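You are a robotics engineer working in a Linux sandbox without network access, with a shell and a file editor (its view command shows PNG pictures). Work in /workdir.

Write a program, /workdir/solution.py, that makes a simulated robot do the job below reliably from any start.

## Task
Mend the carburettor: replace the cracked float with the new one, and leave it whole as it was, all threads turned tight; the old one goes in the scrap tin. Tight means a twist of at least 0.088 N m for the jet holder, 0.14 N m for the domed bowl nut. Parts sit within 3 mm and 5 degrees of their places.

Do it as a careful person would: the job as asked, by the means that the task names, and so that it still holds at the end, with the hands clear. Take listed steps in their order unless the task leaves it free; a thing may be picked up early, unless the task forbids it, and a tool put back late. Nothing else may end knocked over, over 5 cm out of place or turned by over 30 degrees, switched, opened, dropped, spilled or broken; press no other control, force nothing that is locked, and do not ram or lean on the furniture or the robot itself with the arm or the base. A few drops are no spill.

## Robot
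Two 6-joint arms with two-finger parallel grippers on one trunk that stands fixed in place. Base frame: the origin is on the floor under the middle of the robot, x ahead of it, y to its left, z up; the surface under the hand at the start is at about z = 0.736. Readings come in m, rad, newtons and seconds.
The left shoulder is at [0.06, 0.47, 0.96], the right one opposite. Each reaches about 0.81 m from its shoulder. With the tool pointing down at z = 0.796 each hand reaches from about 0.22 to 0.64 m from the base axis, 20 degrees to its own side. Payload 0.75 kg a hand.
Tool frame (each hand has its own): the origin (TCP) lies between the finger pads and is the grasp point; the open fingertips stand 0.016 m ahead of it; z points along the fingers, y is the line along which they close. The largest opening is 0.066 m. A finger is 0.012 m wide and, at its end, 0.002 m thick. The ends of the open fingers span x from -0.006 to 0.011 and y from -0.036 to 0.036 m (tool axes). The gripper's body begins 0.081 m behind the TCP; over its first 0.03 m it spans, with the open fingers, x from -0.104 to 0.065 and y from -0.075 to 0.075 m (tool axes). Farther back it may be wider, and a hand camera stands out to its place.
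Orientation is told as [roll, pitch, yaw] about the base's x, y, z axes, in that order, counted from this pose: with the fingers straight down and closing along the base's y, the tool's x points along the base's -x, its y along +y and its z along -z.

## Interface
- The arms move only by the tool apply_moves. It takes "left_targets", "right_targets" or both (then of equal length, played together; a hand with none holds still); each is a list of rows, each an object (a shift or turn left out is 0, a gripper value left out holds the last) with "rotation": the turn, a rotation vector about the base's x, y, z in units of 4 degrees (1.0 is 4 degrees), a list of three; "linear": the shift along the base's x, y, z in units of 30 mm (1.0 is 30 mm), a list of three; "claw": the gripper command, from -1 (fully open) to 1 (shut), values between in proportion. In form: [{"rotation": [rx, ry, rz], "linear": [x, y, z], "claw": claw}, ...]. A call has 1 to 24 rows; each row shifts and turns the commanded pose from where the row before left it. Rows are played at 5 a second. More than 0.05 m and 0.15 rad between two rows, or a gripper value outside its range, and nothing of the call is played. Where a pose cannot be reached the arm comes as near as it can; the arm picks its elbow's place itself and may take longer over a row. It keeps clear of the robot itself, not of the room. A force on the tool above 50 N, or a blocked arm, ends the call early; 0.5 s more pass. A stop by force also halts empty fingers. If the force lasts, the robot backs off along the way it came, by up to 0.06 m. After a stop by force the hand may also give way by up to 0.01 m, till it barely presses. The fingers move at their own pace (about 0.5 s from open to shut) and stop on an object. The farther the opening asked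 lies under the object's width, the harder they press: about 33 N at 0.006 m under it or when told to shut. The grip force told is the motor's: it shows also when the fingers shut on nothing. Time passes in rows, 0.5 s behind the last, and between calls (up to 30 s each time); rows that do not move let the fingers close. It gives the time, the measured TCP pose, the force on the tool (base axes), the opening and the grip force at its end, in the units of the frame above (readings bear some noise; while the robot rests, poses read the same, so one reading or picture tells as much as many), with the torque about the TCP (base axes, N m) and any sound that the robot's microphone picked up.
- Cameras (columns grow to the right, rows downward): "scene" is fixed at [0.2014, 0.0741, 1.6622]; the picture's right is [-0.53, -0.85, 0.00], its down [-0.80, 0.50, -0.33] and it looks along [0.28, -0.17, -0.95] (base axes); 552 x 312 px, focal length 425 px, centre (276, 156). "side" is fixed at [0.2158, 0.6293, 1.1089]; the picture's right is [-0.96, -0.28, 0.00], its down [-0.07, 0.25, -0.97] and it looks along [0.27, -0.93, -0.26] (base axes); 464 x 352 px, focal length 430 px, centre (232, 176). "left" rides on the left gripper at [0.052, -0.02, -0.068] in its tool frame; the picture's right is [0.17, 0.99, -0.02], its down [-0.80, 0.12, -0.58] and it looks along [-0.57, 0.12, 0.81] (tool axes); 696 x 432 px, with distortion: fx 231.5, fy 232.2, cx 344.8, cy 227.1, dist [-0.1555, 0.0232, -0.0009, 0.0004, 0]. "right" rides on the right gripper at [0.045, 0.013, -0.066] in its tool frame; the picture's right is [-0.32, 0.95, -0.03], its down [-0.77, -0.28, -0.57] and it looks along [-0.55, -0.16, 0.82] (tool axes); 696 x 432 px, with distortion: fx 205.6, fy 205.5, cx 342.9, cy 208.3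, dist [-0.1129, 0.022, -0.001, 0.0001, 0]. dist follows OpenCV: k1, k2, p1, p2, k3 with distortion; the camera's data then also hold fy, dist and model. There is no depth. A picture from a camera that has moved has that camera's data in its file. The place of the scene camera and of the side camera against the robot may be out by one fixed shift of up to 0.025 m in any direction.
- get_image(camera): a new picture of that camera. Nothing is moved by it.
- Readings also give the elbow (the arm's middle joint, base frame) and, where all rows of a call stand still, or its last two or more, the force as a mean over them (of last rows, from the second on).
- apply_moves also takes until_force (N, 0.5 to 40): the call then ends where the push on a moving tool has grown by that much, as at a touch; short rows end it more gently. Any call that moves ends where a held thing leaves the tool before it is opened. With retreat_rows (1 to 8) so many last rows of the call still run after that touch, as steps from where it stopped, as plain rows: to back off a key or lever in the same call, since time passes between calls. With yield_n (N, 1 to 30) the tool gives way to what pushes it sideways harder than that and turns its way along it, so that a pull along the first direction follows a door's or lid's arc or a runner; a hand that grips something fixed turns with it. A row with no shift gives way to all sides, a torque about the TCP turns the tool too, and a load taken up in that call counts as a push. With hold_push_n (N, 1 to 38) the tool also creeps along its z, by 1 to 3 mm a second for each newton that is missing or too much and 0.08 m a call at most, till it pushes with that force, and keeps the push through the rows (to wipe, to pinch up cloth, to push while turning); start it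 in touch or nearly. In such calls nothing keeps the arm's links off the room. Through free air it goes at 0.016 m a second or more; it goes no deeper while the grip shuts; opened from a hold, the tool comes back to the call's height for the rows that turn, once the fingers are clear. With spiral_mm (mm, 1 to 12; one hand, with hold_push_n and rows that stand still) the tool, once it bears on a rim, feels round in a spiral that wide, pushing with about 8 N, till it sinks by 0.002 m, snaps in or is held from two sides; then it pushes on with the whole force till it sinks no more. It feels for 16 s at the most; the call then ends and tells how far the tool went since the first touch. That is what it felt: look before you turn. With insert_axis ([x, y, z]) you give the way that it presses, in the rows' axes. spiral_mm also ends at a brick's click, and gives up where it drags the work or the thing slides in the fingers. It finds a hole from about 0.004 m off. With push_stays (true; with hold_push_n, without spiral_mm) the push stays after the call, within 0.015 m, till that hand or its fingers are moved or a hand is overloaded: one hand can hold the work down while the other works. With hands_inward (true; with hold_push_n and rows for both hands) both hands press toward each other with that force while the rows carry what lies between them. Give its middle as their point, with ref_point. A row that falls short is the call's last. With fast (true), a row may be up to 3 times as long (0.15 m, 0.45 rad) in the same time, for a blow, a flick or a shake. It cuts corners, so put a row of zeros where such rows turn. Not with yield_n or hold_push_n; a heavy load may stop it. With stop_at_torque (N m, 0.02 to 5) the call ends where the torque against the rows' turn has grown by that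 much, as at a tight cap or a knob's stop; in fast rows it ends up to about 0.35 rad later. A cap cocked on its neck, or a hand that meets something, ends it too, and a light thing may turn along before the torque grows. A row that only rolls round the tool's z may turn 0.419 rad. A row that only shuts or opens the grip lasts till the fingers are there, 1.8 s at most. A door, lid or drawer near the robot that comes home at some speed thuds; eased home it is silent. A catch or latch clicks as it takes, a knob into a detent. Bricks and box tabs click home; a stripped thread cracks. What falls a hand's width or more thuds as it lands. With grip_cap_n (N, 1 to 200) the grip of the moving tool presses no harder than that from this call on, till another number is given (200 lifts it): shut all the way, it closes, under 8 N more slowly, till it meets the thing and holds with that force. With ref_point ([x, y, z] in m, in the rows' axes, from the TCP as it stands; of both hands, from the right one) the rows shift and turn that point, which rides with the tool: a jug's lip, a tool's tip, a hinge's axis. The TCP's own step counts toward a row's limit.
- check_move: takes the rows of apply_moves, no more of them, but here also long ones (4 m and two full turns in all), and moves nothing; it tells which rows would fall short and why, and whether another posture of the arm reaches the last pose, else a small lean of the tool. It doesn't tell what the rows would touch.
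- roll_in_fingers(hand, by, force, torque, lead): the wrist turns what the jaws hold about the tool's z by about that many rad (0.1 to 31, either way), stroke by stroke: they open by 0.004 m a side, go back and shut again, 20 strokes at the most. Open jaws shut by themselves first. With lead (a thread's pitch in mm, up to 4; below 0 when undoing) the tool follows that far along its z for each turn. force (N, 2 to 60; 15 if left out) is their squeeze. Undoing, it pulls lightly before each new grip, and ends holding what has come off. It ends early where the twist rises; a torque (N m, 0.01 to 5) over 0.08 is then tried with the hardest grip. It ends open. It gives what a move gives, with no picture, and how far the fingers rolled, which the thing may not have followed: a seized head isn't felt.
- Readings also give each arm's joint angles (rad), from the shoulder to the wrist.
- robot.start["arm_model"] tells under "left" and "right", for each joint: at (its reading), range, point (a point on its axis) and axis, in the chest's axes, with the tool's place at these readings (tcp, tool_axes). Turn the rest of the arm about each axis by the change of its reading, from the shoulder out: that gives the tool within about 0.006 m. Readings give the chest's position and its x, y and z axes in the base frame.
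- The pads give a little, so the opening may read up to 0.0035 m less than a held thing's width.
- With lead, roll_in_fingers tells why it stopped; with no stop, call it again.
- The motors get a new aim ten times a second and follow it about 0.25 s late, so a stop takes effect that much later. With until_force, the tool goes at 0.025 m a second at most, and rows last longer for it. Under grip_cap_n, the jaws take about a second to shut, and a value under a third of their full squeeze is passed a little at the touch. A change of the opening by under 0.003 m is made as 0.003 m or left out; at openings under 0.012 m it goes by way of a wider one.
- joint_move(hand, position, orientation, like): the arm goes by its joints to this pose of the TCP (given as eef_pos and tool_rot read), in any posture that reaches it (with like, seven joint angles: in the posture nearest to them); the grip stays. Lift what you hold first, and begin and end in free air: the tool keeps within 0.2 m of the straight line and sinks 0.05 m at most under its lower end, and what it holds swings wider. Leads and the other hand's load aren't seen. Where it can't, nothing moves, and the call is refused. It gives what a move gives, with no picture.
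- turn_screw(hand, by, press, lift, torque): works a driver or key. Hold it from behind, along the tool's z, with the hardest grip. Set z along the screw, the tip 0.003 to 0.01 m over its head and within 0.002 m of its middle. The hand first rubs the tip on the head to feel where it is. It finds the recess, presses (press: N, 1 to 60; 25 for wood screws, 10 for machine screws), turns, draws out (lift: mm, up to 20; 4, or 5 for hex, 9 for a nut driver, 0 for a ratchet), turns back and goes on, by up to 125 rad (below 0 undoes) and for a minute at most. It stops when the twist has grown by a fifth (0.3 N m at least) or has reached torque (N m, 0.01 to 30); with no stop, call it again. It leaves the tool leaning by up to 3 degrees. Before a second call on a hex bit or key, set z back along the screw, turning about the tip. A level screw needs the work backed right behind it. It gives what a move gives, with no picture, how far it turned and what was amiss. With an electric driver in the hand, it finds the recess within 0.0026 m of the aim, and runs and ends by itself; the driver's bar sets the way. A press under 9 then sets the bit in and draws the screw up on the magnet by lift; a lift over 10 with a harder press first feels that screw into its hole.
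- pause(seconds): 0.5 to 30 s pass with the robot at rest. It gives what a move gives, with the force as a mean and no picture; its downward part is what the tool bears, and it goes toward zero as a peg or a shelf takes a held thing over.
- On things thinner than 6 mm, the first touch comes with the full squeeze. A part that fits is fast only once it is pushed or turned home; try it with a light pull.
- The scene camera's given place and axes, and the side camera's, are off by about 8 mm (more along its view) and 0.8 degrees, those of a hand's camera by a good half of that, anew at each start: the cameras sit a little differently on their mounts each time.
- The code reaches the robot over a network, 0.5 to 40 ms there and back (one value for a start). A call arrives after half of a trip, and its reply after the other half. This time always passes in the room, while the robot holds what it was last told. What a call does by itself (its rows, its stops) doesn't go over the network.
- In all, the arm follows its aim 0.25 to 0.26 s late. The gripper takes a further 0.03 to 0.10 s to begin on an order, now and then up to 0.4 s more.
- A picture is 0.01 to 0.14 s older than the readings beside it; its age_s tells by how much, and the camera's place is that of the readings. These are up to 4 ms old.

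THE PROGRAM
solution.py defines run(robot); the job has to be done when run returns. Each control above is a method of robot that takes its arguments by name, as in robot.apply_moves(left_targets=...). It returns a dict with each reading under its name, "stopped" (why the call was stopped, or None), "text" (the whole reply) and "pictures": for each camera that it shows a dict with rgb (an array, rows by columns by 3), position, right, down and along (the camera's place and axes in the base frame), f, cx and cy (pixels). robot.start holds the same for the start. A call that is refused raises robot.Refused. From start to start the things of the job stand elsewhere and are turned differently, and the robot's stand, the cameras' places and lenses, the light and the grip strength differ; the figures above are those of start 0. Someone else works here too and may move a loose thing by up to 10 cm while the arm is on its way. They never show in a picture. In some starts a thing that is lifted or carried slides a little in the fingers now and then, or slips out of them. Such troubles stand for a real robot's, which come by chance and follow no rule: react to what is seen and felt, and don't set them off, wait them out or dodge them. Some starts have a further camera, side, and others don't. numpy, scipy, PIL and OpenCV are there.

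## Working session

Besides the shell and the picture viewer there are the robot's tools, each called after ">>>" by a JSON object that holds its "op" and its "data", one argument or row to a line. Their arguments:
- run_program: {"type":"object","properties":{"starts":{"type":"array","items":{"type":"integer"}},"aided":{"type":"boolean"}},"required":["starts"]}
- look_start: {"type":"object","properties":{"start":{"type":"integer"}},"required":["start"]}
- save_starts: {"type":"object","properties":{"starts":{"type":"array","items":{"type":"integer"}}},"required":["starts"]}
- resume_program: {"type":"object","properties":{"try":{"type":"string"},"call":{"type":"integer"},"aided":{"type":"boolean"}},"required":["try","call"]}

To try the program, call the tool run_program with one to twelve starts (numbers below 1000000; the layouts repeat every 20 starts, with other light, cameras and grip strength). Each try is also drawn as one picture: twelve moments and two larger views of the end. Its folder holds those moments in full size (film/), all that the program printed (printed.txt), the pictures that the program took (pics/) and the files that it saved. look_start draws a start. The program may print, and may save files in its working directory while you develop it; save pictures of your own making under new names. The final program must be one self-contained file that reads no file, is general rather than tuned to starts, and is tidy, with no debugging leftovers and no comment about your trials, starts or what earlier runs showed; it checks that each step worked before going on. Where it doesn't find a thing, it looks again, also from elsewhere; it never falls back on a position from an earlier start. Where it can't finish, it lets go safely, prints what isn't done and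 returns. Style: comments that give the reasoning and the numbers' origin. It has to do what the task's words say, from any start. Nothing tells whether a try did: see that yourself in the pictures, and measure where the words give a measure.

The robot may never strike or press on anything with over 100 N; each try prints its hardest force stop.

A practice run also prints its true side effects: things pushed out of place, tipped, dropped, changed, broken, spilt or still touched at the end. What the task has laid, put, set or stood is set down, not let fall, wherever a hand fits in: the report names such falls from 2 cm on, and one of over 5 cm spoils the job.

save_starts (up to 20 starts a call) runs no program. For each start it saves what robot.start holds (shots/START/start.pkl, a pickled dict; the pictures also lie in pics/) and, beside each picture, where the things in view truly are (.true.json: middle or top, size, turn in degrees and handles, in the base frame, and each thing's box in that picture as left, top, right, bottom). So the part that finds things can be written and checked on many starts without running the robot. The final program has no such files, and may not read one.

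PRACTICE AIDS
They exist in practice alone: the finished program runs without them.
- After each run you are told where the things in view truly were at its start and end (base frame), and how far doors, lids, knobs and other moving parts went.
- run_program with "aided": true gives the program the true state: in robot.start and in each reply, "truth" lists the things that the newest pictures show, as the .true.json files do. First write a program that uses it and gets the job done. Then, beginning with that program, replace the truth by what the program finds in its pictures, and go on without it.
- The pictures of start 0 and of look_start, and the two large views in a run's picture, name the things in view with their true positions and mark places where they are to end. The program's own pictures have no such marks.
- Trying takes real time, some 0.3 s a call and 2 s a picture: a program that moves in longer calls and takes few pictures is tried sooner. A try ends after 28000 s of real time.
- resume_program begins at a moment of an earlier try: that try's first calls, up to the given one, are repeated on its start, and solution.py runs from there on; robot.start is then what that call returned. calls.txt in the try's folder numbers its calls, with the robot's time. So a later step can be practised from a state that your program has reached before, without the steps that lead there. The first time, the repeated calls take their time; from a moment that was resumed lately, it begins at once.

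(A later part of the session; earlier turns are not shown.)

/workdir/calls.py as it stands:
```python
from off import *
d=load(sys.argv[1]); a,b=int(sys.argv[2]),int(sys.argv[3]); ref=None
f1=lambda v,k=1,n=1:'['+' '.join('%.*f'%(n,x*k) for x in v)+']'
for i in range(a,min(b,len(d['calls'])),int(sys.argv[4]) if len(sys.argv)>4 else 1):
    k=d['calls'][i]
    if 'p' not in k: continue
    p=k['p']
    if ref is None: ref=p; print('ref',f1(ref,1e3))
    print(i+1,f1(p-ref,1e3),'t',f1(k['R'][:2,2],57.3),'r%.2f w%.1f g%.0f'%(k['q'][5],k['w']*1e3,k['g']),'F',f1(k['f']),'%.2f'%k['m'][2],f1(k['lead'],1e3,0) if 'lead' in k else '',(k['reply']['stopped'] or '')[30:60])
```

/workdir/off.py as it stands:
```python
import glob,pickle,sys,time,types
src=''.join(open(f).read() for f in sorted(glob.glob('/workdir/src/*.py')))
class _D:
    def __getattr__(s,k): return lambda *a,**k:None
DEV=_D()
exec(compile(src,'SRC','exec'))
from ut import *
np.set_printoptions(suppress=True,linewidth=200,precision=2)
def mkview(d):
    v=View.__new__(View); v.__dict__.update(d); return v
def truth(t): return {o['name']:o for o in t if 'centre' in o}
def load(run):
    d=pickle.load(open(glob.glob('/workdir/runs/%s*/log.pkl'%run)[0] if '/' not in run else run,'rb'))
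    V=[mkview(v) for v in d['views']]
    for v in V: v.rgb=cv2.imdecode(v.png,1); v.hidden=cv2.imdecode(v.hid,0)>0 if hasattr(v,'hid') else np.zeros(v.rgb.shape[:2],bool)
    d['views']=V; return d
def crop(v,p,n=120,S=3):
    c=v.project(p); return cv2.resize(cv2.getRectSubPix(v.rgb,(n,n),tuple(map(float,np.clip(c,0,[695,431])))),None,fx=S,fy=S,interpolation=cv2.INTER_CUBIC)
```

View /workdir/pics/a.png

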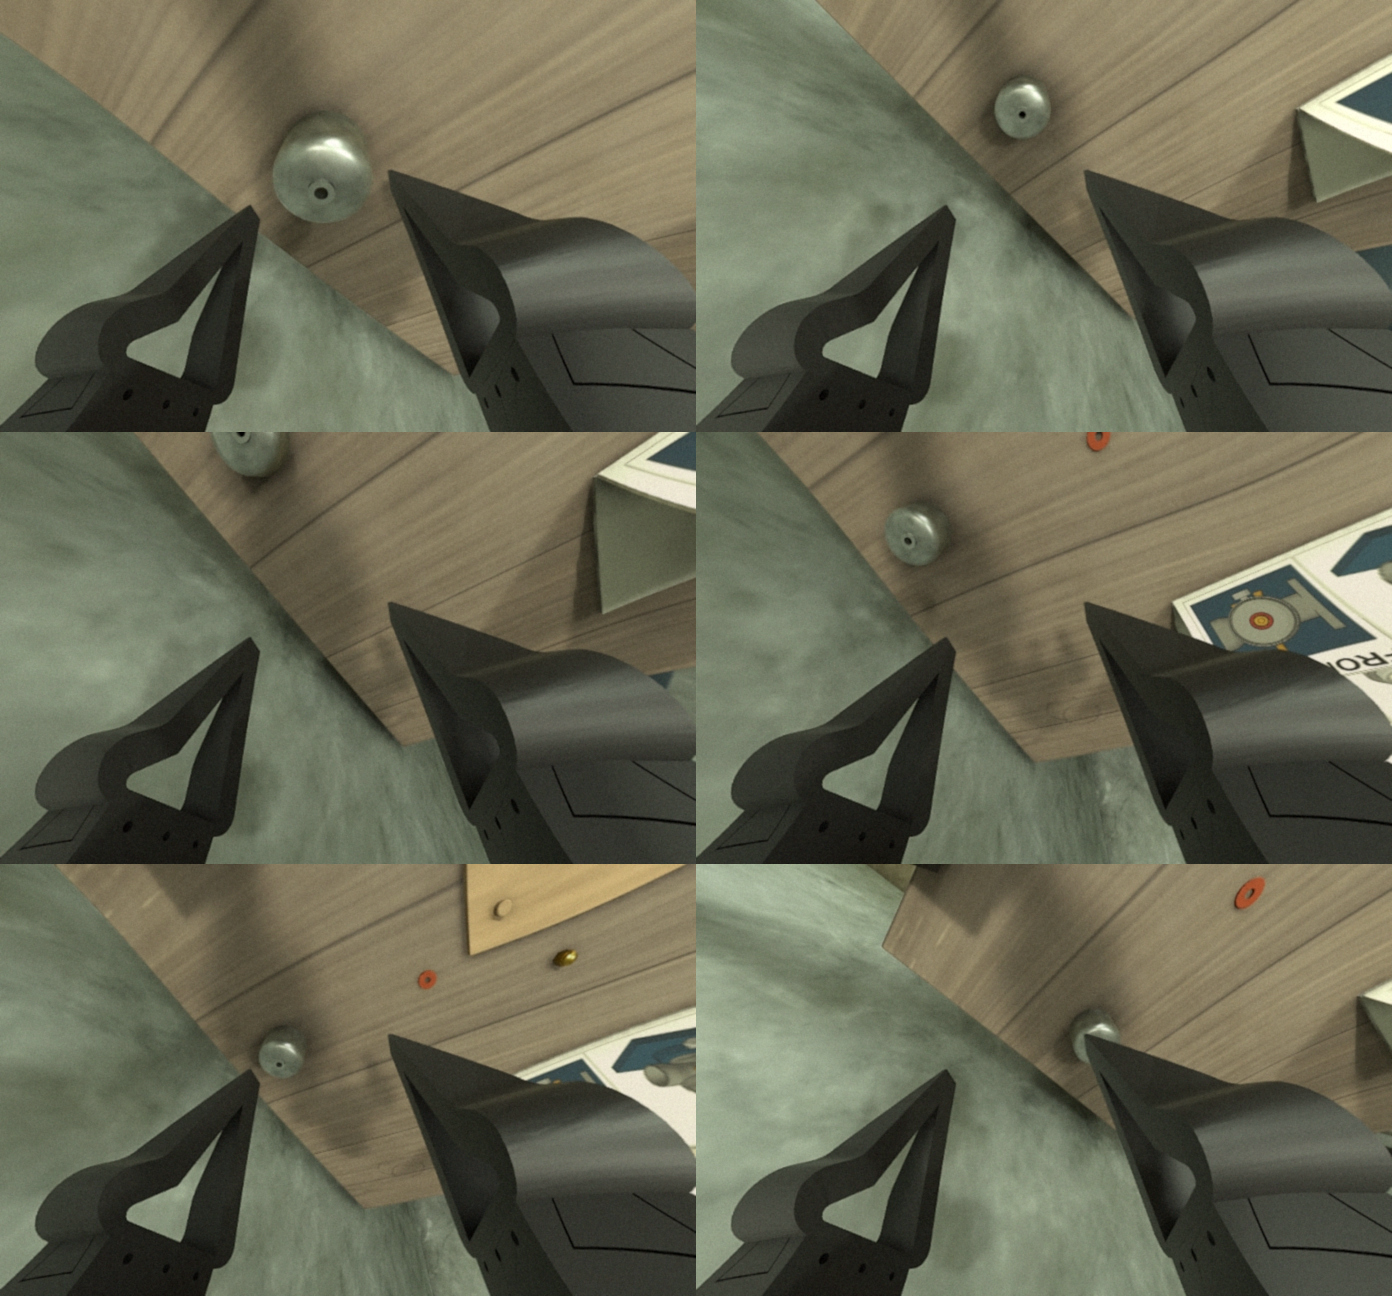

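View /workdir/runs/021_start5/film.png

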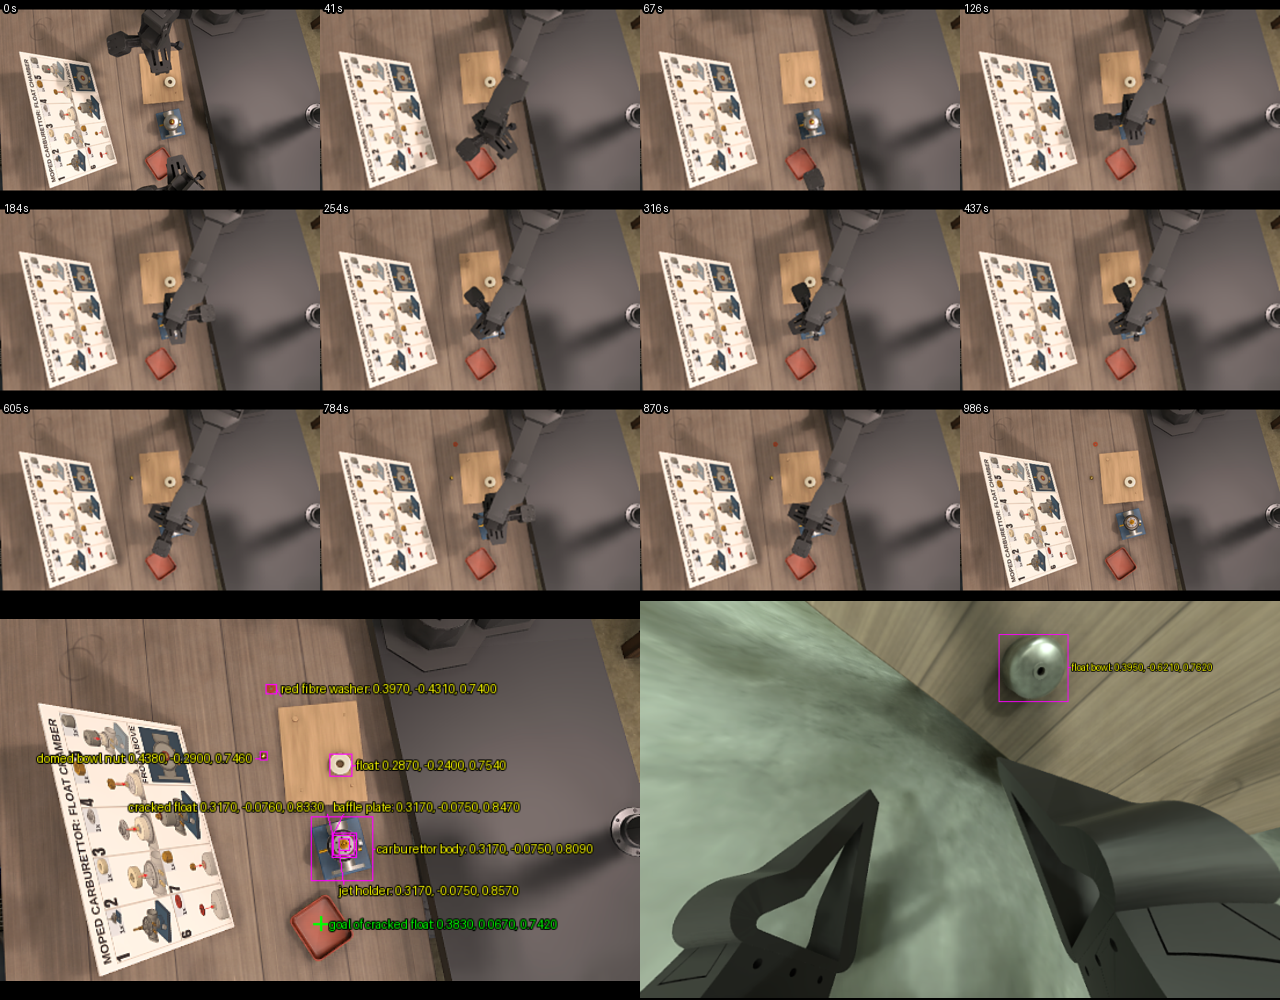

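```bash
cd /workdir && python3 calls.py 021_start113 826 870; python3 - <<'E'
from off import *
d=load('021_start113')
for i,k in enumerate(d['calls']):
    t=k['reply']['text']
    for l in t.splitlines():
        if 'reach' in l or 'short' in l: print(i+1,l[:200])
for k in d['data']:
    if k.startswith('cp'): print(k,d['data'][k]['arms'][0][0]['sag']*1e3,d['data'][k]['arms'][0][0]['offsets']*1e3)
E
```

```text
ref [482.4 -78.3 856.8]
827 [0.0 0.0 0.0] t [-0.9 -0.4] r2.64 w35.0 g0 F [-1.5 -2.4 -2.0] -0.01 [3 3 27] 
828 [0.1 0.0 0.2] t [-0.9 -0.4] r2.63 w35.0 g0 F [-1.8 -2.5 -2.4] -0.02 [4 3 27] 
829 [0.4 -1.4 -4.0] t [-0.6 -0.7] r2.63 w35.0 g0 F [5.7 5.1 -1.8] 0.00 [4 3 31] 
830 [-0.2 -1.9 -4.0] t [-0.7 -0.8] r2.63 w35.0 g0 F [2.5 1.1 -2.5] -0.02 [4 4 33] 
831 [1.1 -0.8 1.2] t [-0.4 -0.5] r2.63 w35.0 g0 F [9.6 8.2 -0.9] 0.02 [4 4 30] 
832 [1.1 -0.7 -0.1] t [-0.4 -0.5] r2.63 w35.0 g0 F [6.1 4.0 0.3] -0.01 [3 3 27] 
833 [1.0 -0.6 -0.1] t [-0.4 -0.5] r2.63 w16.0 g30 F [7.6 6.7 1.8] 0.01 [3 3 27] 
834 [1.1 -0.7 -0.1] t [-0.1 -0.3] r2.64 w16.0 g30 F [6.9 6.1 10.8] -0.11 [0 1 6] 
835 [0.9 -0.7 -0.0] t [-0.1 -0.3] r2.64 w16.0 g30 F [-0.4 -0.1 0.0] -0.05 [1 2 9] 
836 [0.9 -0.7 -0.0] t [-0.1 -0.3] r2.64 w16.0 g29 F [3.6 1.8 2.4] -0.08 [-0 0 3] 
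837 [1.0 -0.7 -0.0] t [-0.1 -0.3] r2.64 w16.0 g30 F [1.2 0.9 5.6] -0.09 [-2 -1 -2] 
838 [1.0 -0.8 -0.1] t [-0.5 -0.7] r2.64 w16.0 g30 F [-2.8 -2.6 8.0] -0.11 [-3 -2 -5] 
839 [0.9 -1.1 -1.1] t [-0.6 -0.5] r-0.80 w15.6 g29 F [-1.2 -0.9 6.4] -0.02 [-3 -1 -4] 
840 [0.9 -1.0 -1.1] t [-0.7 -0.7] r-2.95 w15.6 g30 F [6.7 5.8 13.0] -0.03 [-3 -1 -4] 
841 [0.8 -0.9 -1.0] t [-0.8 -0.7] r-2.95 w15.6 g30 F [-7.6 -6.6 0.9] -0.02 [2 3 13] 
842 [2.1 0.2 3.4] t [-0.5 -0.4] r-2.95 w34.7 g0 F [-7.3 -6.5 -1.0] 0.01 [1 2 9] 
843 [1.8 -0.3 -1.0] t [-0.4 -0.6] r2.28 w34.7 g0 F [2.7 3.8 1.4] -0.02 [2 2 13] 
844 [0.9 -1.0 -2.9] t [-0.6 -0.8] r2.28 w34.7 g0 F [4.8 3.4 0.8] -0.01 [2 3 16] 
845 [0.3 -1.5 -2.8] t [-0.8 -0.9] r2.28 w34.7 g0 F [-3.5 -2.6 0.0] 0.01 [2 3 18] 
846 [0.3 -1.9 -2.9] t [-0.9 -1.0] r2.29 w34.7 g0 F [-4.3 -4.2 -2.0] -0.01 [2 4 20] 
847 [0.9 -0.4 -0.8] t [-0.7 -0.6] r2.28 w34.7 g0 F [6.0 5.3 1.6] 0.00 [2 3 20] 
848 [0.9 -0.5 -1.0] t [-0.7 -0.6] r2.28 w34.7 g0 F [5.7 4.9 0.0] 0.05 [2 3 22] 
849 [0.9 -0.5 -1.0] t [-0.7 -0.6] r2.28 w34.7 g0 F [4.8 4.5 -0.2] -0.01 [2 3 23] 
850 [0.2 -0.9 -0.9] t [-0.9 -0.8] r2.28 w34.7 g0 F [0.9 0.6 -1.6] -0.02 [2 3 24] 
851 [-0.1 -1.3 0.6] t [-1.0 -0.8] r2.28 w34.7 g0 F [-1.2 -1.2 -2.3] 0.00 [3 3 23] 
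852 [0.3 -0.9 0.1] t [-0.8 -0.7] r2.28 w34.7 g0 F [4.7 4.2 0.6] 0.02 [3 3 24] 
853 [0.3 -0.9 0.1] t [-0.8 -0.7] r2.28 w34.7 g0 F [4.4 3.6 -0.8] -0.01 [3 3 25] 
854 [0.7 -0.6 -0.3] t [-0.8 -0.7] r2.28 w34.7 g0 F [4.2 3.5 0.0] 0.00 [3 3 26] 
855 [0.7 -0.6 -0.3] t [-0.8 -0.7] r2.28 w34.7 g0 F [-0.2 -1.7 -1.3] -0.03 [3 3 27] 
856 [0.5 -0.4 0.6] t [-0.8 -0.7] r2.28 w34.7 g0 F [-1.8 -2.0 -1.5] 0.05 [3 2 26] 
857 [0.5 -0.4 0.7] t [-0.8 -0.7] r2.28 w34.7 g0 F [-1.2 -1.5 -2.2] 0.01 [3 2 27] 
858 [0.5 -0.4 0.7] t [-0.8 -0.7] r2.28 w34.7 g0 F [-2.6 -1.6 -2.2] 0.00 [3 2 27] 
859 [-0.1 -1.4 -2.5] t [-0.8 -0.7] r2.28 w34.7 g0 F [-1.3 -0.8 -3.1] -0.03 [4 3 30] 
860 [0.9 -0.4 -1.2] t [-0.6 -0.5] r2.28 w34.7 g0 F [8.5 7.8 0.6] 0.00 [3 2 31] 
861 [0.4 -0.8 -0.2] t [-0.6 -0.5] r2.28 w34.7 g0 F [8.2 7.2 0.3] 0.00 [4 2 31] 
862 [0.4 -0.8 -0.2] t [-0.6 -0.5] r2.28 w34.7 g0 F [4.9 4.3 -1.5] 0.00 [4 2 32] 
863 [0.6 -0.4 1.7] t [-0.4 -0.4] r2.28 w34.7 g0 F [6.3 6.0 -0.6] -0.02 [4 2 31] 
864 [0.4 -1.0 -0.8] t [-0.4 -0.4] r2.28 w34.7 g0 F [8.6 7.6 -0.6] 0.03 [4 2 30] 
865 [0.8 -1.2 2.1] t [-0.5 -0.5] r2.28 w16.0 g18 F [0.3 0.3 0.6] 0.00 [4 3 27] 
866 [0.5 -0.7 2.8] t [-0.4 -0.2] r-0.93 w16.0 g18 F [-2.2 -2.7 -1.7] -0.04 [4 2 26] 
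867 [1.2 -0.5 5.6] t [-0.3 -0.2] r-2.94 w16.0 g17 F [6.9 5.9 2.7] -0.03 [3 2 23] 
868 [2.2 -0.1 9.4] t [-0.0 -0.1] r-2.95 w5.1 g18 F [-3.9 -3.5 -0.7] -0.05 [1 3 10]  the held thing left the tool;
869 [2.3 0.3 12.3] t [-0.0 -0.1] r-2.95 w34.3 g0 F [-6.2 -6.5 -1.5] 0.02 [-0 -0 -3] 
870 [0.1 -0.3 -5.7] t [-2.6 -0.5] r2.28 w34.3 g0 F [8.9 7.3 0.2] 0.01 [2 0 15] 
916 right hand out of reach, approached as far as the arm can: row 7 (row 7: the arm is stretched; short by 0.002 m and 0.297 rad)
cp0 [ 0.32  0.   -6.43 -0.17  0.57 -1.02] [  2.65  -3.53   4.42 -30.09 -13.38 -14.91]
cp1 [  0.01 -18.06 -16.83   1.1    3.04  -1.96] [  2.65  -3.53   4.42 -30.09 -13.38 -14.91]
cp2 [  0.25 -17.61 -18.27   1.03   2.83  -1.04] [  2.65  -3.53   4.42 -30.09 -13.38 -14.91]
cp3 [  0.45 -16.66 -14.87   0.94   2.24  -0.6 ] [  2.65  -3.53   4.42 -30.09 -13.38 -14.91]
```

```bash
cd /workdir && for s in 8 35 114; do echo "--- $s"; grep -E "MISHAP|STOP|snug|twists|contact|sank|RESURVEY|DONE" runs/021_start$s/notes.txt | cut -c1-200; done
```

```text
--- 8
 950 MISHAP the fingers did not get round the baffle [386.67  16.7  861.62]
1387 contact [0.1 1.1 17.8] w42.8 F8 
1397 sank 0.0012 [-0.8 -1.8 23.5] w42.8 F0 
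1408 contact [-0.8 -1.3 -1.0] w42.8 F8 
1545 contact [0.8 -0.4 0.6] w14.6 F8 
1659 contact [0.2 -0.2 2.0] w15.6 F6 
1875 snug after 4.508 [ 0.04  0.05 -0.01  0.15] 0.07 0.02
1930 twists [0.   0.01 0.03 0.01 0.05 0.08 0.14 0.14 0.17 0.15 0.2  0.21]
2071 contact [0.3 -0.6 7.3] w54.4 F15 
2079 sank 0.0012 [-0.8 1.4 13.2] w54.4 F2 
2084 contact [-0.6 1.2 1.0] w54.4 F14 
2134 MISHAP the washer has been moved [310.14 190.66 766.71]
2233 contact [0.4 -0.5 -2.1] w18.4 F6 
2330 contact [0.2 -0.0 0.6] w12.9 F12 
2605 snug after 6.149 [0.03 0.06 0.1  0.08] 0.05 0.02
2666 twists [0.   0.07 0.08 0.08 0.13 0.14 0.15 0.16 0.18 0.18 0.22 0.22]
2695 DONE
--- 35
 409 contact [1.0 0.9 1.8] w18.3 F9 
 423 MISHAP the washer sticks on the stud [ 375.01 -159.72  892.16]
 504 contact [1.0 1.1 -0.1] w18.0 F10 
 519 MISHAP the washer sticks on the stud [ 375.01 -158.83  894.89]
1322 contact [0.7 0.2 -1.3] w42.9 F11 
1436 contact [-0.4 0.1 14.1] w15.0 F16 
1441 sank 0 [-1.1 -0.6 19.7] w15.0 F1 
1450 contact [-0.8 -0.5 -0.4] w15.0 F9 
1569 contact [0.6 0.2 -0.3] w15.6 F16 
1714 snug after 3.808 [-0.01  0.01  0.07  0.12] 0.09 0.03
1741 twists [0.   0.17 0.18]
1877 contact [-0.1 0.6 1.4] w53.7 F12 
1947 MISHAP the fingers did not get round the washer [ 452.96 -621.42  742.16]
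2050 contact [0.5 0.3 0.2] w18.0 F8 
2152 contact [0.6 0.2 -0.1] w12.6 F18 
2360 snug after 5.716 [0.   0.06 0.11 0.11] 0.06 0.03
2424 twists [0.   0.1  0.11 0.14 0.16 0.15 0.2  0.17 0.22 0.24]
2453 DONE
--- 114
 462 contact [-1.1 1.6 0.7] w18.6 F9 
 477 MISHAP the washer sticks on the stud [375.08  68.53 894.82]
 556 contact [1.7 -1.4 0.2] w18.8 F12 
 572 MISHAP the washer sticks on the stud [376.44  68.42 896.07]
 652 contact [-0.1 -0.4 0.0] w18.8 F10 
 667 MISHAP the washer sticks on the stud [374.67  69.46 894.75]
1587 contact [0.4 -0.7 10.1] w43.4 F11 
1591 sank 0 [-0.1 -1.6 13.9] w43.5 F0 
1597 contact [0.3 -0.7 0.0] w43.4 F14 
1685 MISHAP the fingers did not get round the baffle [463.08 580.87 745.45]
1807 contact [0.0 0.2 15.3] w14.7 F11 
1848 MISHAP the baffle did not go over the stud [377.63  65.69 864.21]
2019 contact [0.1 -1.3 15.0] w14.7 F7 
2027 sank 0.0012 [-0.6 1.7 20.7] w14.7 F2 
2037 contact [0.2 0.9 -1.0] w14.7 F15 
2160 contact [0.2 -0.4 0.3] w16.0 F17 
2330 snug after 4.117 [0.01 0.02 0.08 0.18] 0.09 0.04
2353 twists [0.   0.17 0.17]
2534 contact [2.4 0.5 18.8] w55.3 F10 
2551 sank 0.0024 [0.6 0.6 24.6] w55.3 F1 
2560 contact [0.7 0.6 6.4] w55.3 F8 
2572 sank 0.0012 [-1.1 1.3 12.9] w55.3 F0 
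2577 contact [0.2 1.4 0.3] w55.3 F11 
2682 contact [-0.4 -0.2 0.3] w18.6 F11 
2789 contact [-0.1 0.3 1.0] w13.0 F16 
3077 snug after 6.514 [-0.01  0.05  0.11  0.21] 0.09 0.03
3118 twists [0.   0.11 0.15 0.17 0.19 0.22 0.21 0.22 0.25]
3147 DONE
```

```bash
cd /workdir && for s in 8 35 114; do echo "--- $s"; grep -E "==|seen|inspect|body \[.*\] 0" runs/021_start$s/notes.txt | grep -v " T " | awk '{ if ($2=="==") printf "\n%s %s %s:",$3,$4,$5; else if ($2=="seen") printf " S%.2f/%.2f",$(NF-1),$NF; else if ($2=="body") printf " B%.2f",$(NF-1); else printf " I(%d)%.2f",$3*1000,$4 }'; echo; done
```

```text
--- 8

survey  : B0.86
take domed nut:
set domed nut: S1.00/0.90 B0.97
take washer :
set washer : S1.00/0.90
take bowl :
set bowl : S0.64/0.43 S0.64/0.43 S0.77/0.43 B0.89
take jet holder:
set jet holder: S1.00/0.90 B0.85
take baffle : I(0)0.95 B0.84
take baffle :
set baffle : S0.99/0.88 B0.91
take cracked float:
set cracked float: S0.99/0.89 B0.93 B0.99
pick new float: S0.90/1.00 S0.77/1.00
put new float: I(0)0.90 B0.93
pick baffle : S0.98/0.89 S0.98/0.70
put baffle : I(0)0.74 B0.94
pick jet holder: S0.99/0.90 S1.00/0.76
put jet holder: I(0)0.95 B0.92
pick bowl : S0.61/0.41 S0.62/0.41 S0.78/0.43 S0.76/0.31
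put bowl : I(0)0.83
pick washer : S1.00/0.90 S0.50/0.40 S0.01/-0.09 S1.00/0.90 B0.99
pick washer : S1.00/0.90 S1.00/0.77
put washer : I(0)1.00 B1.00
pick domed nut: S1.00/0.90 S1.00/0.87
put domed nut: I(0)0.83
--- 35

survey  : B0.95
take domed nut:
set domed nut: S0.99/0.90
take washer : I(0)1.00
take washer : I(0)1.00
take washer :
set washer : S1.00/0.90
take bowl :
set bowl : S0.86/0.58 B0.86
take jet holder:
set jet holder: S0.91/0.84 B0.93
take baffle :
set baffle : S0.94/0.78 B0.89
take cracked float:
set cracked float: S0.96/0.88 B0.93
pick new float: S0.90/1.00 S0.67/0.95
put new float: I(0)0.83 B0.93
pick baffle : S0.95/0.80 S0.95/0.58
put baffle : I(0)0.81 B0.93
pick jet holder: S0.95/0.85 S0.96/0.50
put jet holder: I(0)0.88 B0.91
pick bowl : S0.86/0.62 S0.91/0.44
put bowl : I(0)0.87
pick washer : S1.00/0.90 S1.00/0.68 S1.00/0.90
pick washer : S1.00/0.90 S1.00/0.78
put washer : I(0)1.00
pick domed nut: S1.00/0.90 S0.98/0.69
put domed nut: I(0)0.95
--- 114

survey  : B0.96
take domed nut:
set domed nut: S0.98/0.83
take washer : I(0)1.00
take washer : I(0)1.00
take washer : I(0)1.00
take washer :
set washer : S1.00/0.90
take bowl :
set bowl : S0.64/0.36 S0.63/0.35 S0.61/0.39 S0.62/0.39 S0.34/0.21 S0.33/0.21 S0.72/0.42 B0.91
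take jet holder:
set jet holder: S1.00/0.90 B0.90
take baffle :
set baffle : S1.00/0.90 B0.90
take cracked float:
set cracked float: S0.97/0.88 B0.92 B0.98
pick new float: S0.90/1.00 S0.64/0.98
put new float: I(0)0.89 B0.90
pick baffle : S1.00/0.90 S1.00/0.69 S1.00/0.90 B0.91
pick baffle : S1.00/0.90 S1.00/0.68
put baffle :
set baffle : S1.00/0.90 B0.92
pick baffle : S1.00/0.90 S1.00/0.68
put baffle : I(0)0.87 B0.90
pick jet holder: S1.00/0.89 S0.93/0.68
put jet holder: I(0)0.88 B0.95
pick bowl : S0.62/0.34 S0.62/0.33 S0.62/0.38 S0.62/0.38 S0.32/0.23 S0.31/0.23 S0.66/0.38 S0.68/0.38 S0.54/0.31 S0.54/0.30 S0.67/0.37 S0.68/0.37 S0.74/0.48 S0.79/0.32
put bowl : I(0)0.85 B0.99
pick washer : S1.00/0.90 S1.00/0.75
put washer : I(0)1.00
pick domed nut: S1.00/0.87 S1.00/0.81
put domed nut: I(0)0.95
```

```bash
cd /workdir && grep -n -A14 "== take washer" runs/021_start35/notes.txt | head -32 | cut -c1-200; python3 calls.py 021_start35 392 412; grep -A9 "== take washer" runs/021_start35/notes.txt | tail -10 | cut -c1-200
```

```text
41: 353 == take washer
42- 392 pre-grip [0.3 0.7 -3.0] w30.3 F4 
43- 393 gripped [0.2 1.3 -2.9] w19.2 F1 
44- 394      T ttor body [371, -155, 813] y-82 t0 re washer [370, -155, 874] y-78 t0
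45- 398 drawn False [-1.2 -0.9 -18.6] w18.9 F-9 
46- 399      T ttor body [371, -155, 813] y-82 t0 re washer [370, -155, 874] y-77 t0
47- 409 contact [1.0 0.9 1.8] w18.3 F9 
48- 410      T ttor body [371, -155, 813] y-82 t0 re washer [371, -154, 874] y-68 t0
49- 413 released [-0.2 0.7 -1.0] w34.2 F2 
50- 423 MISHAP the washer sticks on the stud [ 375.01 -159.72  892.16]
51- 424      T ttor body [371, -155, 813] y-82 t0 re washer [371, -154, 874] y-68 t0
52- 425 released [0.0 0.0 0.0] w34.2 F-3 
53- 438 inspect 0 0.9993
54- 438 body [ 0.06  0.04 -1.37] 1 1
55- 438 route right 0 0
56: 438 == take washer
57- 479 pre-grip [0.0 -0.1 -3.1] w30.0 F4 
58- 480 gripped [-0.7 0.1 -2.9] w18.0 F3 
59- 481      T ttor body [371, -155, 813] y-82 t0 re washer [370, -155, 874] y-68 t0
60- 489 drawn False [-1.4 -0.6 -19.8] w18.3 F-8 
61- 490      T ttor body [371, -155, 813] y-82 t0 re washer [370, -155, 874] y-67 t0
62- 504 contact [1.0 1.1 -0.1] w18.0 F10 
63- 505      T ttor body [371, -155, 813] y-82 t0 re washer [371, -154, 874] y-67 t0
64- 509 released [0.2 -0.1 0.3] w34.2 F-1 
65- 519 MISHAP the washer sticks on the stud [ 375.01 -158.83  894.89]
66- 520      T ttor body [371, -155, 813] y-82 t0 re washer [371, -155, 874] y-68 t0
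67- 521 released [0.0 0.0 0.0] w34.2 F-1 
68- 534 inspect 0 1
69- 534 body [ 0.16  0.03 -1.24] 1 1
70- 534 route right 0 0
71: 534 == take washer
72- 577 pre-grip [0.6 0.5 -3.0] w30.0 F2 
ref [373.4 -159.6 871.0]
393 [0.0 0.0 0.0] t [0.4 0.3] r0.00 w19.2 g8 F [0.5 -0.4 0.6] 0.03 [3 3 11] 
395 [-0.7 -1.3 2.9] t [0.4 0.0] r0.00 w19.2 g8 F [1.0 0.3 -2.7] -0.03 [3 4 16] 
396 [-0.9 -1.5 3.1] t [0.2 0.1] r0.00 w19.2 g8 F [0.3 2.0 -6.3] 0.03 [3 4 19] 
397 [-1.4 -2.2 4.6] t [-0.1 -0.1] r0.00 w19.2 g10 F [0.3 -0.5 -9.6] -0.07 [4 5 21] 
398 [-1.4 -2.2 5.0] t [-0.2 -0.2] r0.00 w18.9 g9 F [0.1 -0.1 -8.7] -0.03 [5 5 22] 
400 [-1.4 -2.1 4.9] t [-0.3 -0.3] r0.00 w18.9 g10 F [-4.2 -2.8 -3.5] -0.05 [3 4 9] 
401 [-0.9 -1.3 5.8] t [-0.2 -0.2] r0.00 w18.9 g9 F [-3.1 -3.7 -0.2] -0.03 [4 3 7] 
402 [-0.3 -0.8 6.0] t [0.0 -0.0] r-0.00 w18.9 g9 F [-1.9 -2.5 1.8] 0.01 [3 3 5] 
403 [0.7 0.0 5.0] t [0.3 0.2] r0.00 w18.3 g9 F [-1.5 -2.1 4.7] -0.05 [3 2 4] 
404 [0.7 0.0 4.9] t [0.3 0.2] r-0.00 w18.3 g10 F [-1.5 -2.2 4.1] -0.01 [2 1 4] 
405 [0.7 0.0 4.9] t [0.3 0.2] r-0.00 w18.3 g9 F [-1.9 -2.9 5.8] 0.01 [2 1 3] 
406 [0.8 0.1 4.5] t [0.4 0.3] r-0.00 w18.3 g10 F [0.5 0.5 8.7] -0.06 [1 0 2] 
407 [0.8 0.1 4.5] t [0.4 0.3] r-0.00 w18.3 g9 F [0.3 -0.9 6.0] 0.05 [1 -1 2] 
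408 [0.8 -0.3 4.7] t [0.4 0.3] r-0.00 w18.3 g9 F [2.6 2.2 9.6] -0.01 [0 -1 0] 
409 [0.8 -0.3 4.7] t [0.4 0.3] r-0.00 w18.3 g10 F [2.5 1.8 9.3] 0.03 [-0 -1 -0] 
411 [0.7 -0.4 4.7] t [0.4 0.1] r0.00 w18.3 g9 F [1.2 0.0 -1.5] 0.00 [2 3 11] 
412 [0.6 -0.3 4.7] t [0.5 0.1] r0.01 w18.3 g10 F [0.8 -0.1 0.6] -0.02 [1 2 9] 
 534 == take washer
 577 pre-grip [0.6 0.5 -3.0] w30.0 F2 
 578 gripped [0.9 0.8 -2.6] w18.3 F-0 
 579      T ttor body [371, -155, 813] y-82 t0 re washer [372, -155, 874] y-66 t0
 591 drawn True [-0.0 0.6 -0.4] w18.0 F-3 
 592      T ttor body [371, -155, 813] y-82 t0 re washer [371, -154, 895] y-66 t0
 592 == set washer
 599      T ttor body [371, -155, 813] y-82 t0 re washer [455, -613, 768] y-131 t1
 621 down [0.2 -0.3 1.8] w18.3 F13 
 624 released [-0.1 -0.3 -0.1] w34.2 F0 
```

```bash
cd /workdir && python3 calls.py 021_start35 478 490; python3 calls.py 021_start35 570 591; grep -A7 "== take washer" runs/021_start114/notes.txt | cut -c1-200;  python3 calls.py 021_start114 440 463
```

```text
ref [373.3 -160.9 870.8]
479 [0.0 0.0 0.0] t [0.3 0.3] r0.00 w30.0 g0 F [2.0 1.3 3.8] -0.01 [1 2 6] 
480 [-0.7 0.3 0.2] t [0.1 0.2] r0.00 w18.0 g9 F [0.3 0.9 3.3] 0.00 [2 1 6] 
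482 [-0.4 0.5 3.1] t [0.1 0.2] r0.00 w18.0 g9 F [1.1 1.0 0.6] 0.03 [2 2 14] 
483 [-0.3 0.5 3.1] t [0.1 0.2] r0.00 w18.0 g9 F [0.2 2.5 0.1] 0.04 [3 2 16] 
484 [-0.3 0.5 3.1] t [0.1 0.2] r0.00 w18.0 g9 F [1.7 2.6 -1.3] 0.03 [3 2 17] 
485 [-0.3 0.5 3.1] t [0.1 0.2] r0.00 w18.0 g9 F [0.6 1.8 -1.4] -0.03 [3 3 19] 
486 [-0.4 0.4 3.1] t [0.1 0.2] r0.00 w18.0 g9 F [5.1 5.4 -3.5] -0.01 [3 3 21] 
487 [-0.4 0.4 3.2] t [0.1 0.2] r0.00 w18.0 g9 F [4.1 3.8 -4.4] 0.02 [3 3 23] 
488 [-0.4 0.3 3.2] t [0.1 0.2] r0.00 w18.0 g9 F [2.4 3.9 -7.2] -0.01 [3 3 26] 
489 [-1.4 -0.5 4.0] t [-0.1 -0.1] r0.00 w18.3 g9 F [1.7 4.4 -8.4] 0.02 [4 3 28] 
ref [372.8 -160.8 870.8]
571 [0.0 0.0 0.0] t [0.1 0.0] r-0.00 w30.0 g0 F [-2.9 -1.7 4.4] 0.05 [2 2 3] 
572 [0.0 0.0 0.0] t [0.1 0.0] r-0.00 w30.0 g0 F [-1.9 -1.8 4.9] -0.01 [2 2 1] 
573 [0.0 0.0 0.0] t [0.1 0.0] r-0.00 w30.0 g0 F [-3.6 -3.6 7.6] 0.00 [3 2 -0] 
574 [1.1 0.7 -0.1] t [0.4 0.3] r-0.00 w30.0 g0 F [-2.6 -2.7 13.0] 0.09 [2 2 -2] 
575 [1.2 0.6 -0.0] t [0.4 0.3] r-0.00 w30.0 g0 F [-0.5 -0.8 7.2] 0.02 [1 2 9] 
576 [1.2 0.6 -0.0] t [0.3 0.3] r-0.00 w30.0 g0 F [-0.9 -0.2 5.1] 0.01 [3 4 13] 
577 [1.1 0.5 0.1] t [0.3 0.3] r-0.00 w30.0 g0 F [-1.9 -2.5 2.1] -0.01 [4 5 14] 
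578 [1.5 0.8 0.5] t [0.4 0.3] r-0.00 w18.3 g8 F [-0.2 -1.6 -0.4] -0.02 [3 4 14] 
580 [0.7 -0.0 3.1] t [0.4 0.3] r-0.00 w18.3 g8 F [1.5 1.4 0.0] -0.03 [4 5 17] 
581 [0.7 -0.0 3.1] t [0.4 0.3] r-0.00 w18.3 g9 F [-1.0 -1.8 -1.1] -0.01 [4 5 19] 
582 [0.6 -0.1 3.1] t [0.4 0.3] r-0.00 w18.3 g8 F [-1.2 -1.1 -2.7] -0.02 [4 5 21] 
583 [0.7 -0.1 3.3] t [0.4 0.3] r-0.00 w18.3 g8 F [1.4 1.2 0.0] 0.01 [4 5 22] 
584 [0.8 -0.0 4.4] t [0.5 0.4] r-0.00 w18.3 g8 F [0.4 0.2 -0.9] -0.02 [4 5 23] 
585 [1.0 -0.1 7.3] t [0.6 0.5] r-0.00 w18.0 g8 F [-0.1 -0.2 -2.9] -0.03 [4 5 23] 
586 [0.8 -0.2 11.6] t [0.3 0.4] r-0.00 w18.0 g8 F [-0.7 -1.7 -3.0] -0.01 [4 5 22] 
587 [0.7 -0.4 13.2] t [0.4 0.3] r-0.00 w18.0 g8 F [0.5 -0.7 -2.4] -0.02 [3 5 23] 
588 [1.3 0.5 16.5] t [0.4 0.3] r-0.00 w18.0 g8 F [0.3 0.2 -3.7] 0.04 [3 5 23] 
589 [-0.1 -0.1 18.8] t [0.1 0.1] r-0.00 w18.0 g8 F [0.3 -0.2 -1.9] 0.00 [4 5 23] 
590 [0.5 0.6 22.1] t [0.1 0.1] r-0.00 w18.0 g8 F [-0.1 -0.2 -2.9] 0.04 [3 4 23] 
591 [0.5 0.6 23.4] t [0.1 0.1] r-0.00 w18.0 g8 F [-0.4 -0.3 -2.7] 0.01 [3 4 23] 
 404 == take washer
 447 pre-grip [0.3 0.0 -3.3] w30.7 F4 
 448 gripped [-0.8 -0.6 -3.3] w18.8 F2 
 449      T ttor body [373, 69, 812] y-77 t0 re washer [373, 68, 875] y-75 t0
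 454 drawn False [-2.2 2.5 -20.5] w18.8 F-16 
 455      T ttor body [372, 72, 812] y-77 t0 re washer [371, 71, 875] y-75 t0
 462 contact [-1.1 1.6 0.7] w18.6 F9 
 463      T ttor body [372, 71, 813] y-77 t0 re washer [372, 71, 875] y-74 t0
--
 495 == take washer
 541 pre-grip [-0.2 0.2 -3.4] w29.5 F2 
 542 gripped [-1.5 0.3 -3.3] w18.8 F0 
 543      T ttor body [372, 72, 812] y-77 t0 re washer [371, 71, 875] y-72 t0
 547 drawn False [-2.4 1.7 -20.5] w18.8 F-11 
 548      T ttor body [371, 74, 812] y-77 t0 re washer [370, 74, 875] y-73 t0
 556 contact [1.7 -1.4 0.2] w18.8 F12 
 557      T ttor body [373, 71, 812] y-77 t0 re washer [374, 71, 875] y-72 t0
--
 592 == take washer
 629 pre-grip [-0.1 0.2 -3.5] w30.4 F3 
 630 gripped [-1.4 0.7 -3.1] w18.8 F0 
 631      T ttor body [373, 71, 812] y-77 t0 re washer [373, 71, 875] y-77 t0
 639 drawn False [-1.1 0.4 -20.9] w18.8 F-10 
 640      T ttor body [373, 72, 812] y-77 t0 re washer [372, 71, 875] y-77 t0
 652 contact [-0.1 -0.4 0.0] w18.8 F10 
 653      T ttor body [373, 72, 812] y-77 t0 re washer [373, 71, 875] y-76 t0
--
 683 == take washer
 732 pre-grip [0.2 1.4 -3.2] w29.7 F2 
 733 gripped [-1.2 0.5 -3.1] w18.6 F1 
 734      T ttor body [373, 72, 812] y-77 t0 re washer [372, 71, 875] y-74 t0
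 746 drawn True [-0.2 0.0 -0.2] w18.6 F-3 
 747      T ttor body [373, 72, 812] y-77 t0 re washer [373, 72, 896] y-74 t0
 747 == set washer
 755      T ttor body [373, 72, 812] y-77 t0 re washer [347, 262, 764] y-41 t0
ref [375.8 66.8 873.5]
441 [0.0 0.0 0.0] t [-0.1 0.0] r-0.00 w30.7 g0 F [-0.6 0.3 1.7] 0.02 [3 -1 2] 
442 [0.1 -0.1 -0.5] t [-0.1 0.0] r-0.00 w30.7 g0 F [-1.2 2.3 2.4] 0.04 [3 -1 1] 
443 [0.2 -0.2 -0.5] t [-0.0 -0.1] r-0.00 w30.7 g0 F [-2.5 2.7 4.0] 0.00 [3 -1 -1] 
444 [0.7 -0.5 -0.5] t [0.1 -0.2] r0.00 w30.7 g0 F [-0.7 0.4 6.3] 0.07 [2 -1 -2] 
445 [1.0 -0.8 -0.5] t [0.1 -0.3] r0.01 w30.7 g0 F [-1.2 1.3 7.2] 0.03 [2 -1 -4] 
446 [1.0 -0.7 -0.6] t [0.1 -0.3] r0.01 w30.7 g0 F [3.0 -5.2 5.4] 0.01 [1 -1 10] 
447 [0.9 -0.5 -0.6] t [0.1 -0.3] r0.01 w30.7 g0 F [1.8 -3.9 3.6] -0.02 [2 -2 12] 
448 [-0.3 -1.1 -0.6] t [0.2 -0.1] r0.00 w18.8 g10 F [4.3 -6.7 2.3] 0.04 [3 -1 12] 
450 [-0.3 -1.1 2.7] t [0.2 -0.1] r0.00 w18.8 g10 F [3.0 -6.1 0.4] 0.04 [4 -2 18] 
451 [-0.2 -1.1 2.6] t [0.3 -0.3] r0.00 w18.8 g10 F [5.3 -8.3 1.2] 0.01 [4 -2 20] 
452 [-0.2 -1.2 2.6] t [0.3 -0.3] r0.00 w18.6 g9 F [2.3 -4.7 -1.3] 0.01 [4 -1 23] 
453 [-1.5 1.6 2.7] t [-0.4 0.3] r0.00 w18.8 g9 F [-2.3 1.8 -13.1] -0.01 [6 -4 25] 
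454 [-1.7 2.1 3.1] t [-0.5 0.4] r0.00 w18.8 g10 F [-5.8 5.6 -16.4] -0.01 [7 -5 25] 
456 [-1.6 2.1 3.2] t [-0.5 0.4] r0.00 w18.6 g10 F [-4.4 4.3 0.0] 0.02 [6 -4 11] 
457 [-1.5 2.1 3.2] t [-0.5 0.4] r0.00 w18.6 g9 F [-6.5 6.8 0.0] 0.00 [5 -4 9] 
458 [-1.5 2.1 3.2] t [-0.5 0.4] r0.00 w18.6 g10 F [-5.6 4.2 -0.5] 0.04 [5 -3 7] 
459 [-1.3 2.0 3.2] t [-0.6 0.6] r0.00 w18.6 g10 F [-7.8 9.1 0.5] 0.03 [5 -3 5] 
460 [-1.0 1.6 3.4] t [-0.6 0.6] r-0.00 w18.6 g9 F [-6.2 9.1 2.1] -0.01 [5 -4 4] 
461 [-0.7 1.3 3.4] t [-0.4 0.5] r-0.00 w18.6 g9 F [-6.6 7.3 9.8] -0.01 [6 -5 3] 
462 [-0.6 1.1 3.4] t [-0.5 0.5] r0.00 w18.6 g9 F [-11.3 12.2 8.8] 0.02 [6 -5 3] 
```

```bash
cd /workdir && cat > t_w.py <<'E'
from off import *
import re,os
what=sys.argv[1]
for f in sorted(glob.glob('runs/0[12]*/notes.txt')):
    L=open(f).read().splitlines(); idx=[i for i,l in enumerate(L) if '== take '+what in l]
    if not idx: continue
    d=pickle.load(open(os.path.dirname(f)+'/log.pkl','rb'))
    for i in idx:
        g=[l for l in L[i:i+9] if ' gripped ' in l]; dr=[l for l in L[i:i+9] if ' drawn ' in l]
        if not g or not dr: continue
        a,b=int(g[0].split()[0]),int(dr[0].split()[0]); K=[k for k in d['calls'][a:b] if 'p' in k][:11]
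        z0=K[0]['p'][2]
        print(f[5:-10],g[0][13:38],dr[0].split()[2],' '.join('%.0f:%.0f'%((k['p'][2]-z0)*1e3,k['f'][2]) for k in K))
E
python3 t_w.py washer; python3 t_w.py bowl; python3 t_w.py baffle; python3 t_w.py cracked
```

```text
019_start35 [-1.5 -2.1 -2.5] w18.9 F0 True 0:-1 -0:-2 1:-6 1:-5 1:-4 1:-6 1:-3 1:-5 1:-4 1:-5 6:-2
019_start8 [-0.5 0.5 -3.5] w18.7 F5  True 0:3 0:-1 0:-2 4:-2 6:-2 10:-2 10:0 10:-1 12:-2 13:0 14:-2
021_start113 [0.5 0.9 1.3] w18.7 F1  True 0:1 1:-2 2:-2 1:-0 5:-2 6:-2 7:2 7:-2 10:-2 11:-1 13:-2
021_start114 [-0.8 -0.6 -3.3] w18.8 F2 False 0:0 -0:1 -0:-1 0:-13 0:-16
021_start114 [-1.5 0.3 -3.3] w18.8 F0  False 0:2 0:0 0:-10 0:-11
021_start114 [-1.4 0.7 -3.1] w18.8 F0  False 0:-0 0:-3 -0:-3 -0:-4 -0:-5 -0:-6 -0:-8 0:-10
021_start114 [-1.2 0.5 -3.1] w18.6 F1  True 0:-2 -0:-0 -0:-3 2:-1 2:-4 4:-4 8:-3 11:-3 13:-3 18:-3 19:-3
021_start117 [-0.3 -1.1 -3.0] w17.6 F1 False 0:-0 0:-0 0:-1 0:-1 0:-3 0:-6 0:-7 2:-8
021_start117 [-0.5 -1.1 -2.5] w17.6 F0 True 0:-3 2:-3 3:-5 5:-4 6:-5 8:-3 11:-3 13:-3 16:-2 19:-3 20:-1
021_start35 [0.2 1.3 -2.9] w19.2 F1  False 0:-3 0:-6 2:-10 2:-9
021_start35 [-0.7 0.1 -2.9] w18.0 F3  False 0:1 -0:0 -0:-1 -0:-1 0:-4 0:-4 0:-7 1:-8
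021_start35 [0.9 0.8 -2.6] w18.3 F-0  True 0:0 0:-1 0:-3 0:0 1:-1 4:-3 8:-3 10:-2 13:-4 16:-2 19:-3
021_start5 [-0.4 -1.5 -4.0] w18.4 F0 True 0:-1 1:-3 2:-2 4:-2 6:-3 8:-3 12:-4 14:-4 17:-4 19:-2
021_start8 [-1.2 1.2 -2.8] w18.4 F0  True 0:3 0:-0 0:-3 1:-4 5:-3 7:0 7:-1 7:-1 8:-4 12:-4 14:-3
019_start35 [-0.3 0.1 -0.5] w53.4 F2  True 0:0 2:-2 2:-3 3:-3 5:-4 5:-2 5:-3 5:-3 8:-3 9:-4 10:-3
019_start8 [0.0 -0.6 1.3] w54.7 F-0  True 0:-2 2:-2 3:-2 6:-1 6:-1 7:-3 7:-0 9:-2 11:-2 15:-2 15:-0
021_start113 [0.0 0.3 -1.3] w55.1 F1  True 0:1 0:0 0:-1 1:-2 5:-2 5:-2 8:-3 10:-4 13:-2 13:-1 15:-3
021_start114 [-0.4 0.4 -1.6] w55.4 F6  True 0:2 -0:2 -0:-1 -0:-1 -0:-3 2:-2 3:-2 6:-1 7:-4 9:-4 12:-4
021_start117 [0.6 0.8 -0.0] w51.9 F-1  True 0:-0 0:-0 0:-1 1:-1 3:-3 4:-3 6:-4 8:-4 11:-4 13:-3 16:-4
021_start35 [0.2 -0.3 -0.7] w53.7 F1  True 0:2 -0:0 0:-1 1:-2 3:-3 4:-3 6:-3 9:-3 11:-3 14:-3 16:-4
021_start5 [-0.6 -0.3 -1.4] w54.1 F- True 0:-3 0:-1 -0:-3 1:-2 2:-4 5:-4 8:-3 11:-3 13:-3 16:-3 19:-4
021_start8 [-0.8 0.8 -0.9] w55.1 F1  True 0:2 0:-0 0:-3 2:-5 5:-4 8:-3 10:-3 17:-2 17:-3 19:-4 21:-4
019_start35 [0.1 0.9 -0.7] w15.0 F2  True 0:2 1:-3 3:-2 3:-1 3:-2 4:-2 4:-3 5:-3 5:-3 7:-4 11:-2
019_start8 [0.2 0.2 1.9] w14.6 F0  True 0:-1 2:-2 5:-2 5:-0 6:-2 10:-2 10:-0 11:-3 11:-3 16:-3 16:0
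021_start114 [0.8 0.2 0.5] w14.8 F0  True 0:-1 0:-2 2:-3 3:-3 5:-3 7:-4 8:-4 9:-3 12:-4 18:-2 18:-3
021_start35 [1.0 0.6 0.1] w15.0 F1  True 0:-1 0:-2 0:-2 2:-4 5:-4 8:-4 11:-4 13:-4 16:-3 18:-3 19:-2
021_start8 [-0.3 -0.4 -0.3] w14.6 F- True 0:3 0:1 0:-2 3:-5 6:-4 8:-1 9:-4 11:-4 14:-4 18:-2 21:-4
019_start35 [0.8 0.3 -1.2] w42.6 F3  True 0:-2 1:-3 2:-2 2:-2 3:-4 4:-3 5:-2 5:-3 6:-3 8:-3 10:-3
021_start114 [0.1 0.1 -0.3] w44.2 F2  True 0:1 0:-1 0:-1 0:-2 2:-2 5:-3 7:-2 7:-4 11:-4 14:-4 16:-4
021_start35 [-0.1 0.1 -1.0] w42.6 F-0 True 0:0 0:-3 2:-5 5:-6 7:-5 10:-4 14:-4 16:-4 20:-2 20:-3 23:-2
021_start8 [-0.9 -0.1 -1.6] w43.9 F1 True 0:-1 -0:-3 -0:0 -0:-2 0:-3 3:-4 6:-3 9:-2 12:-1 15:-2 17:-3
```

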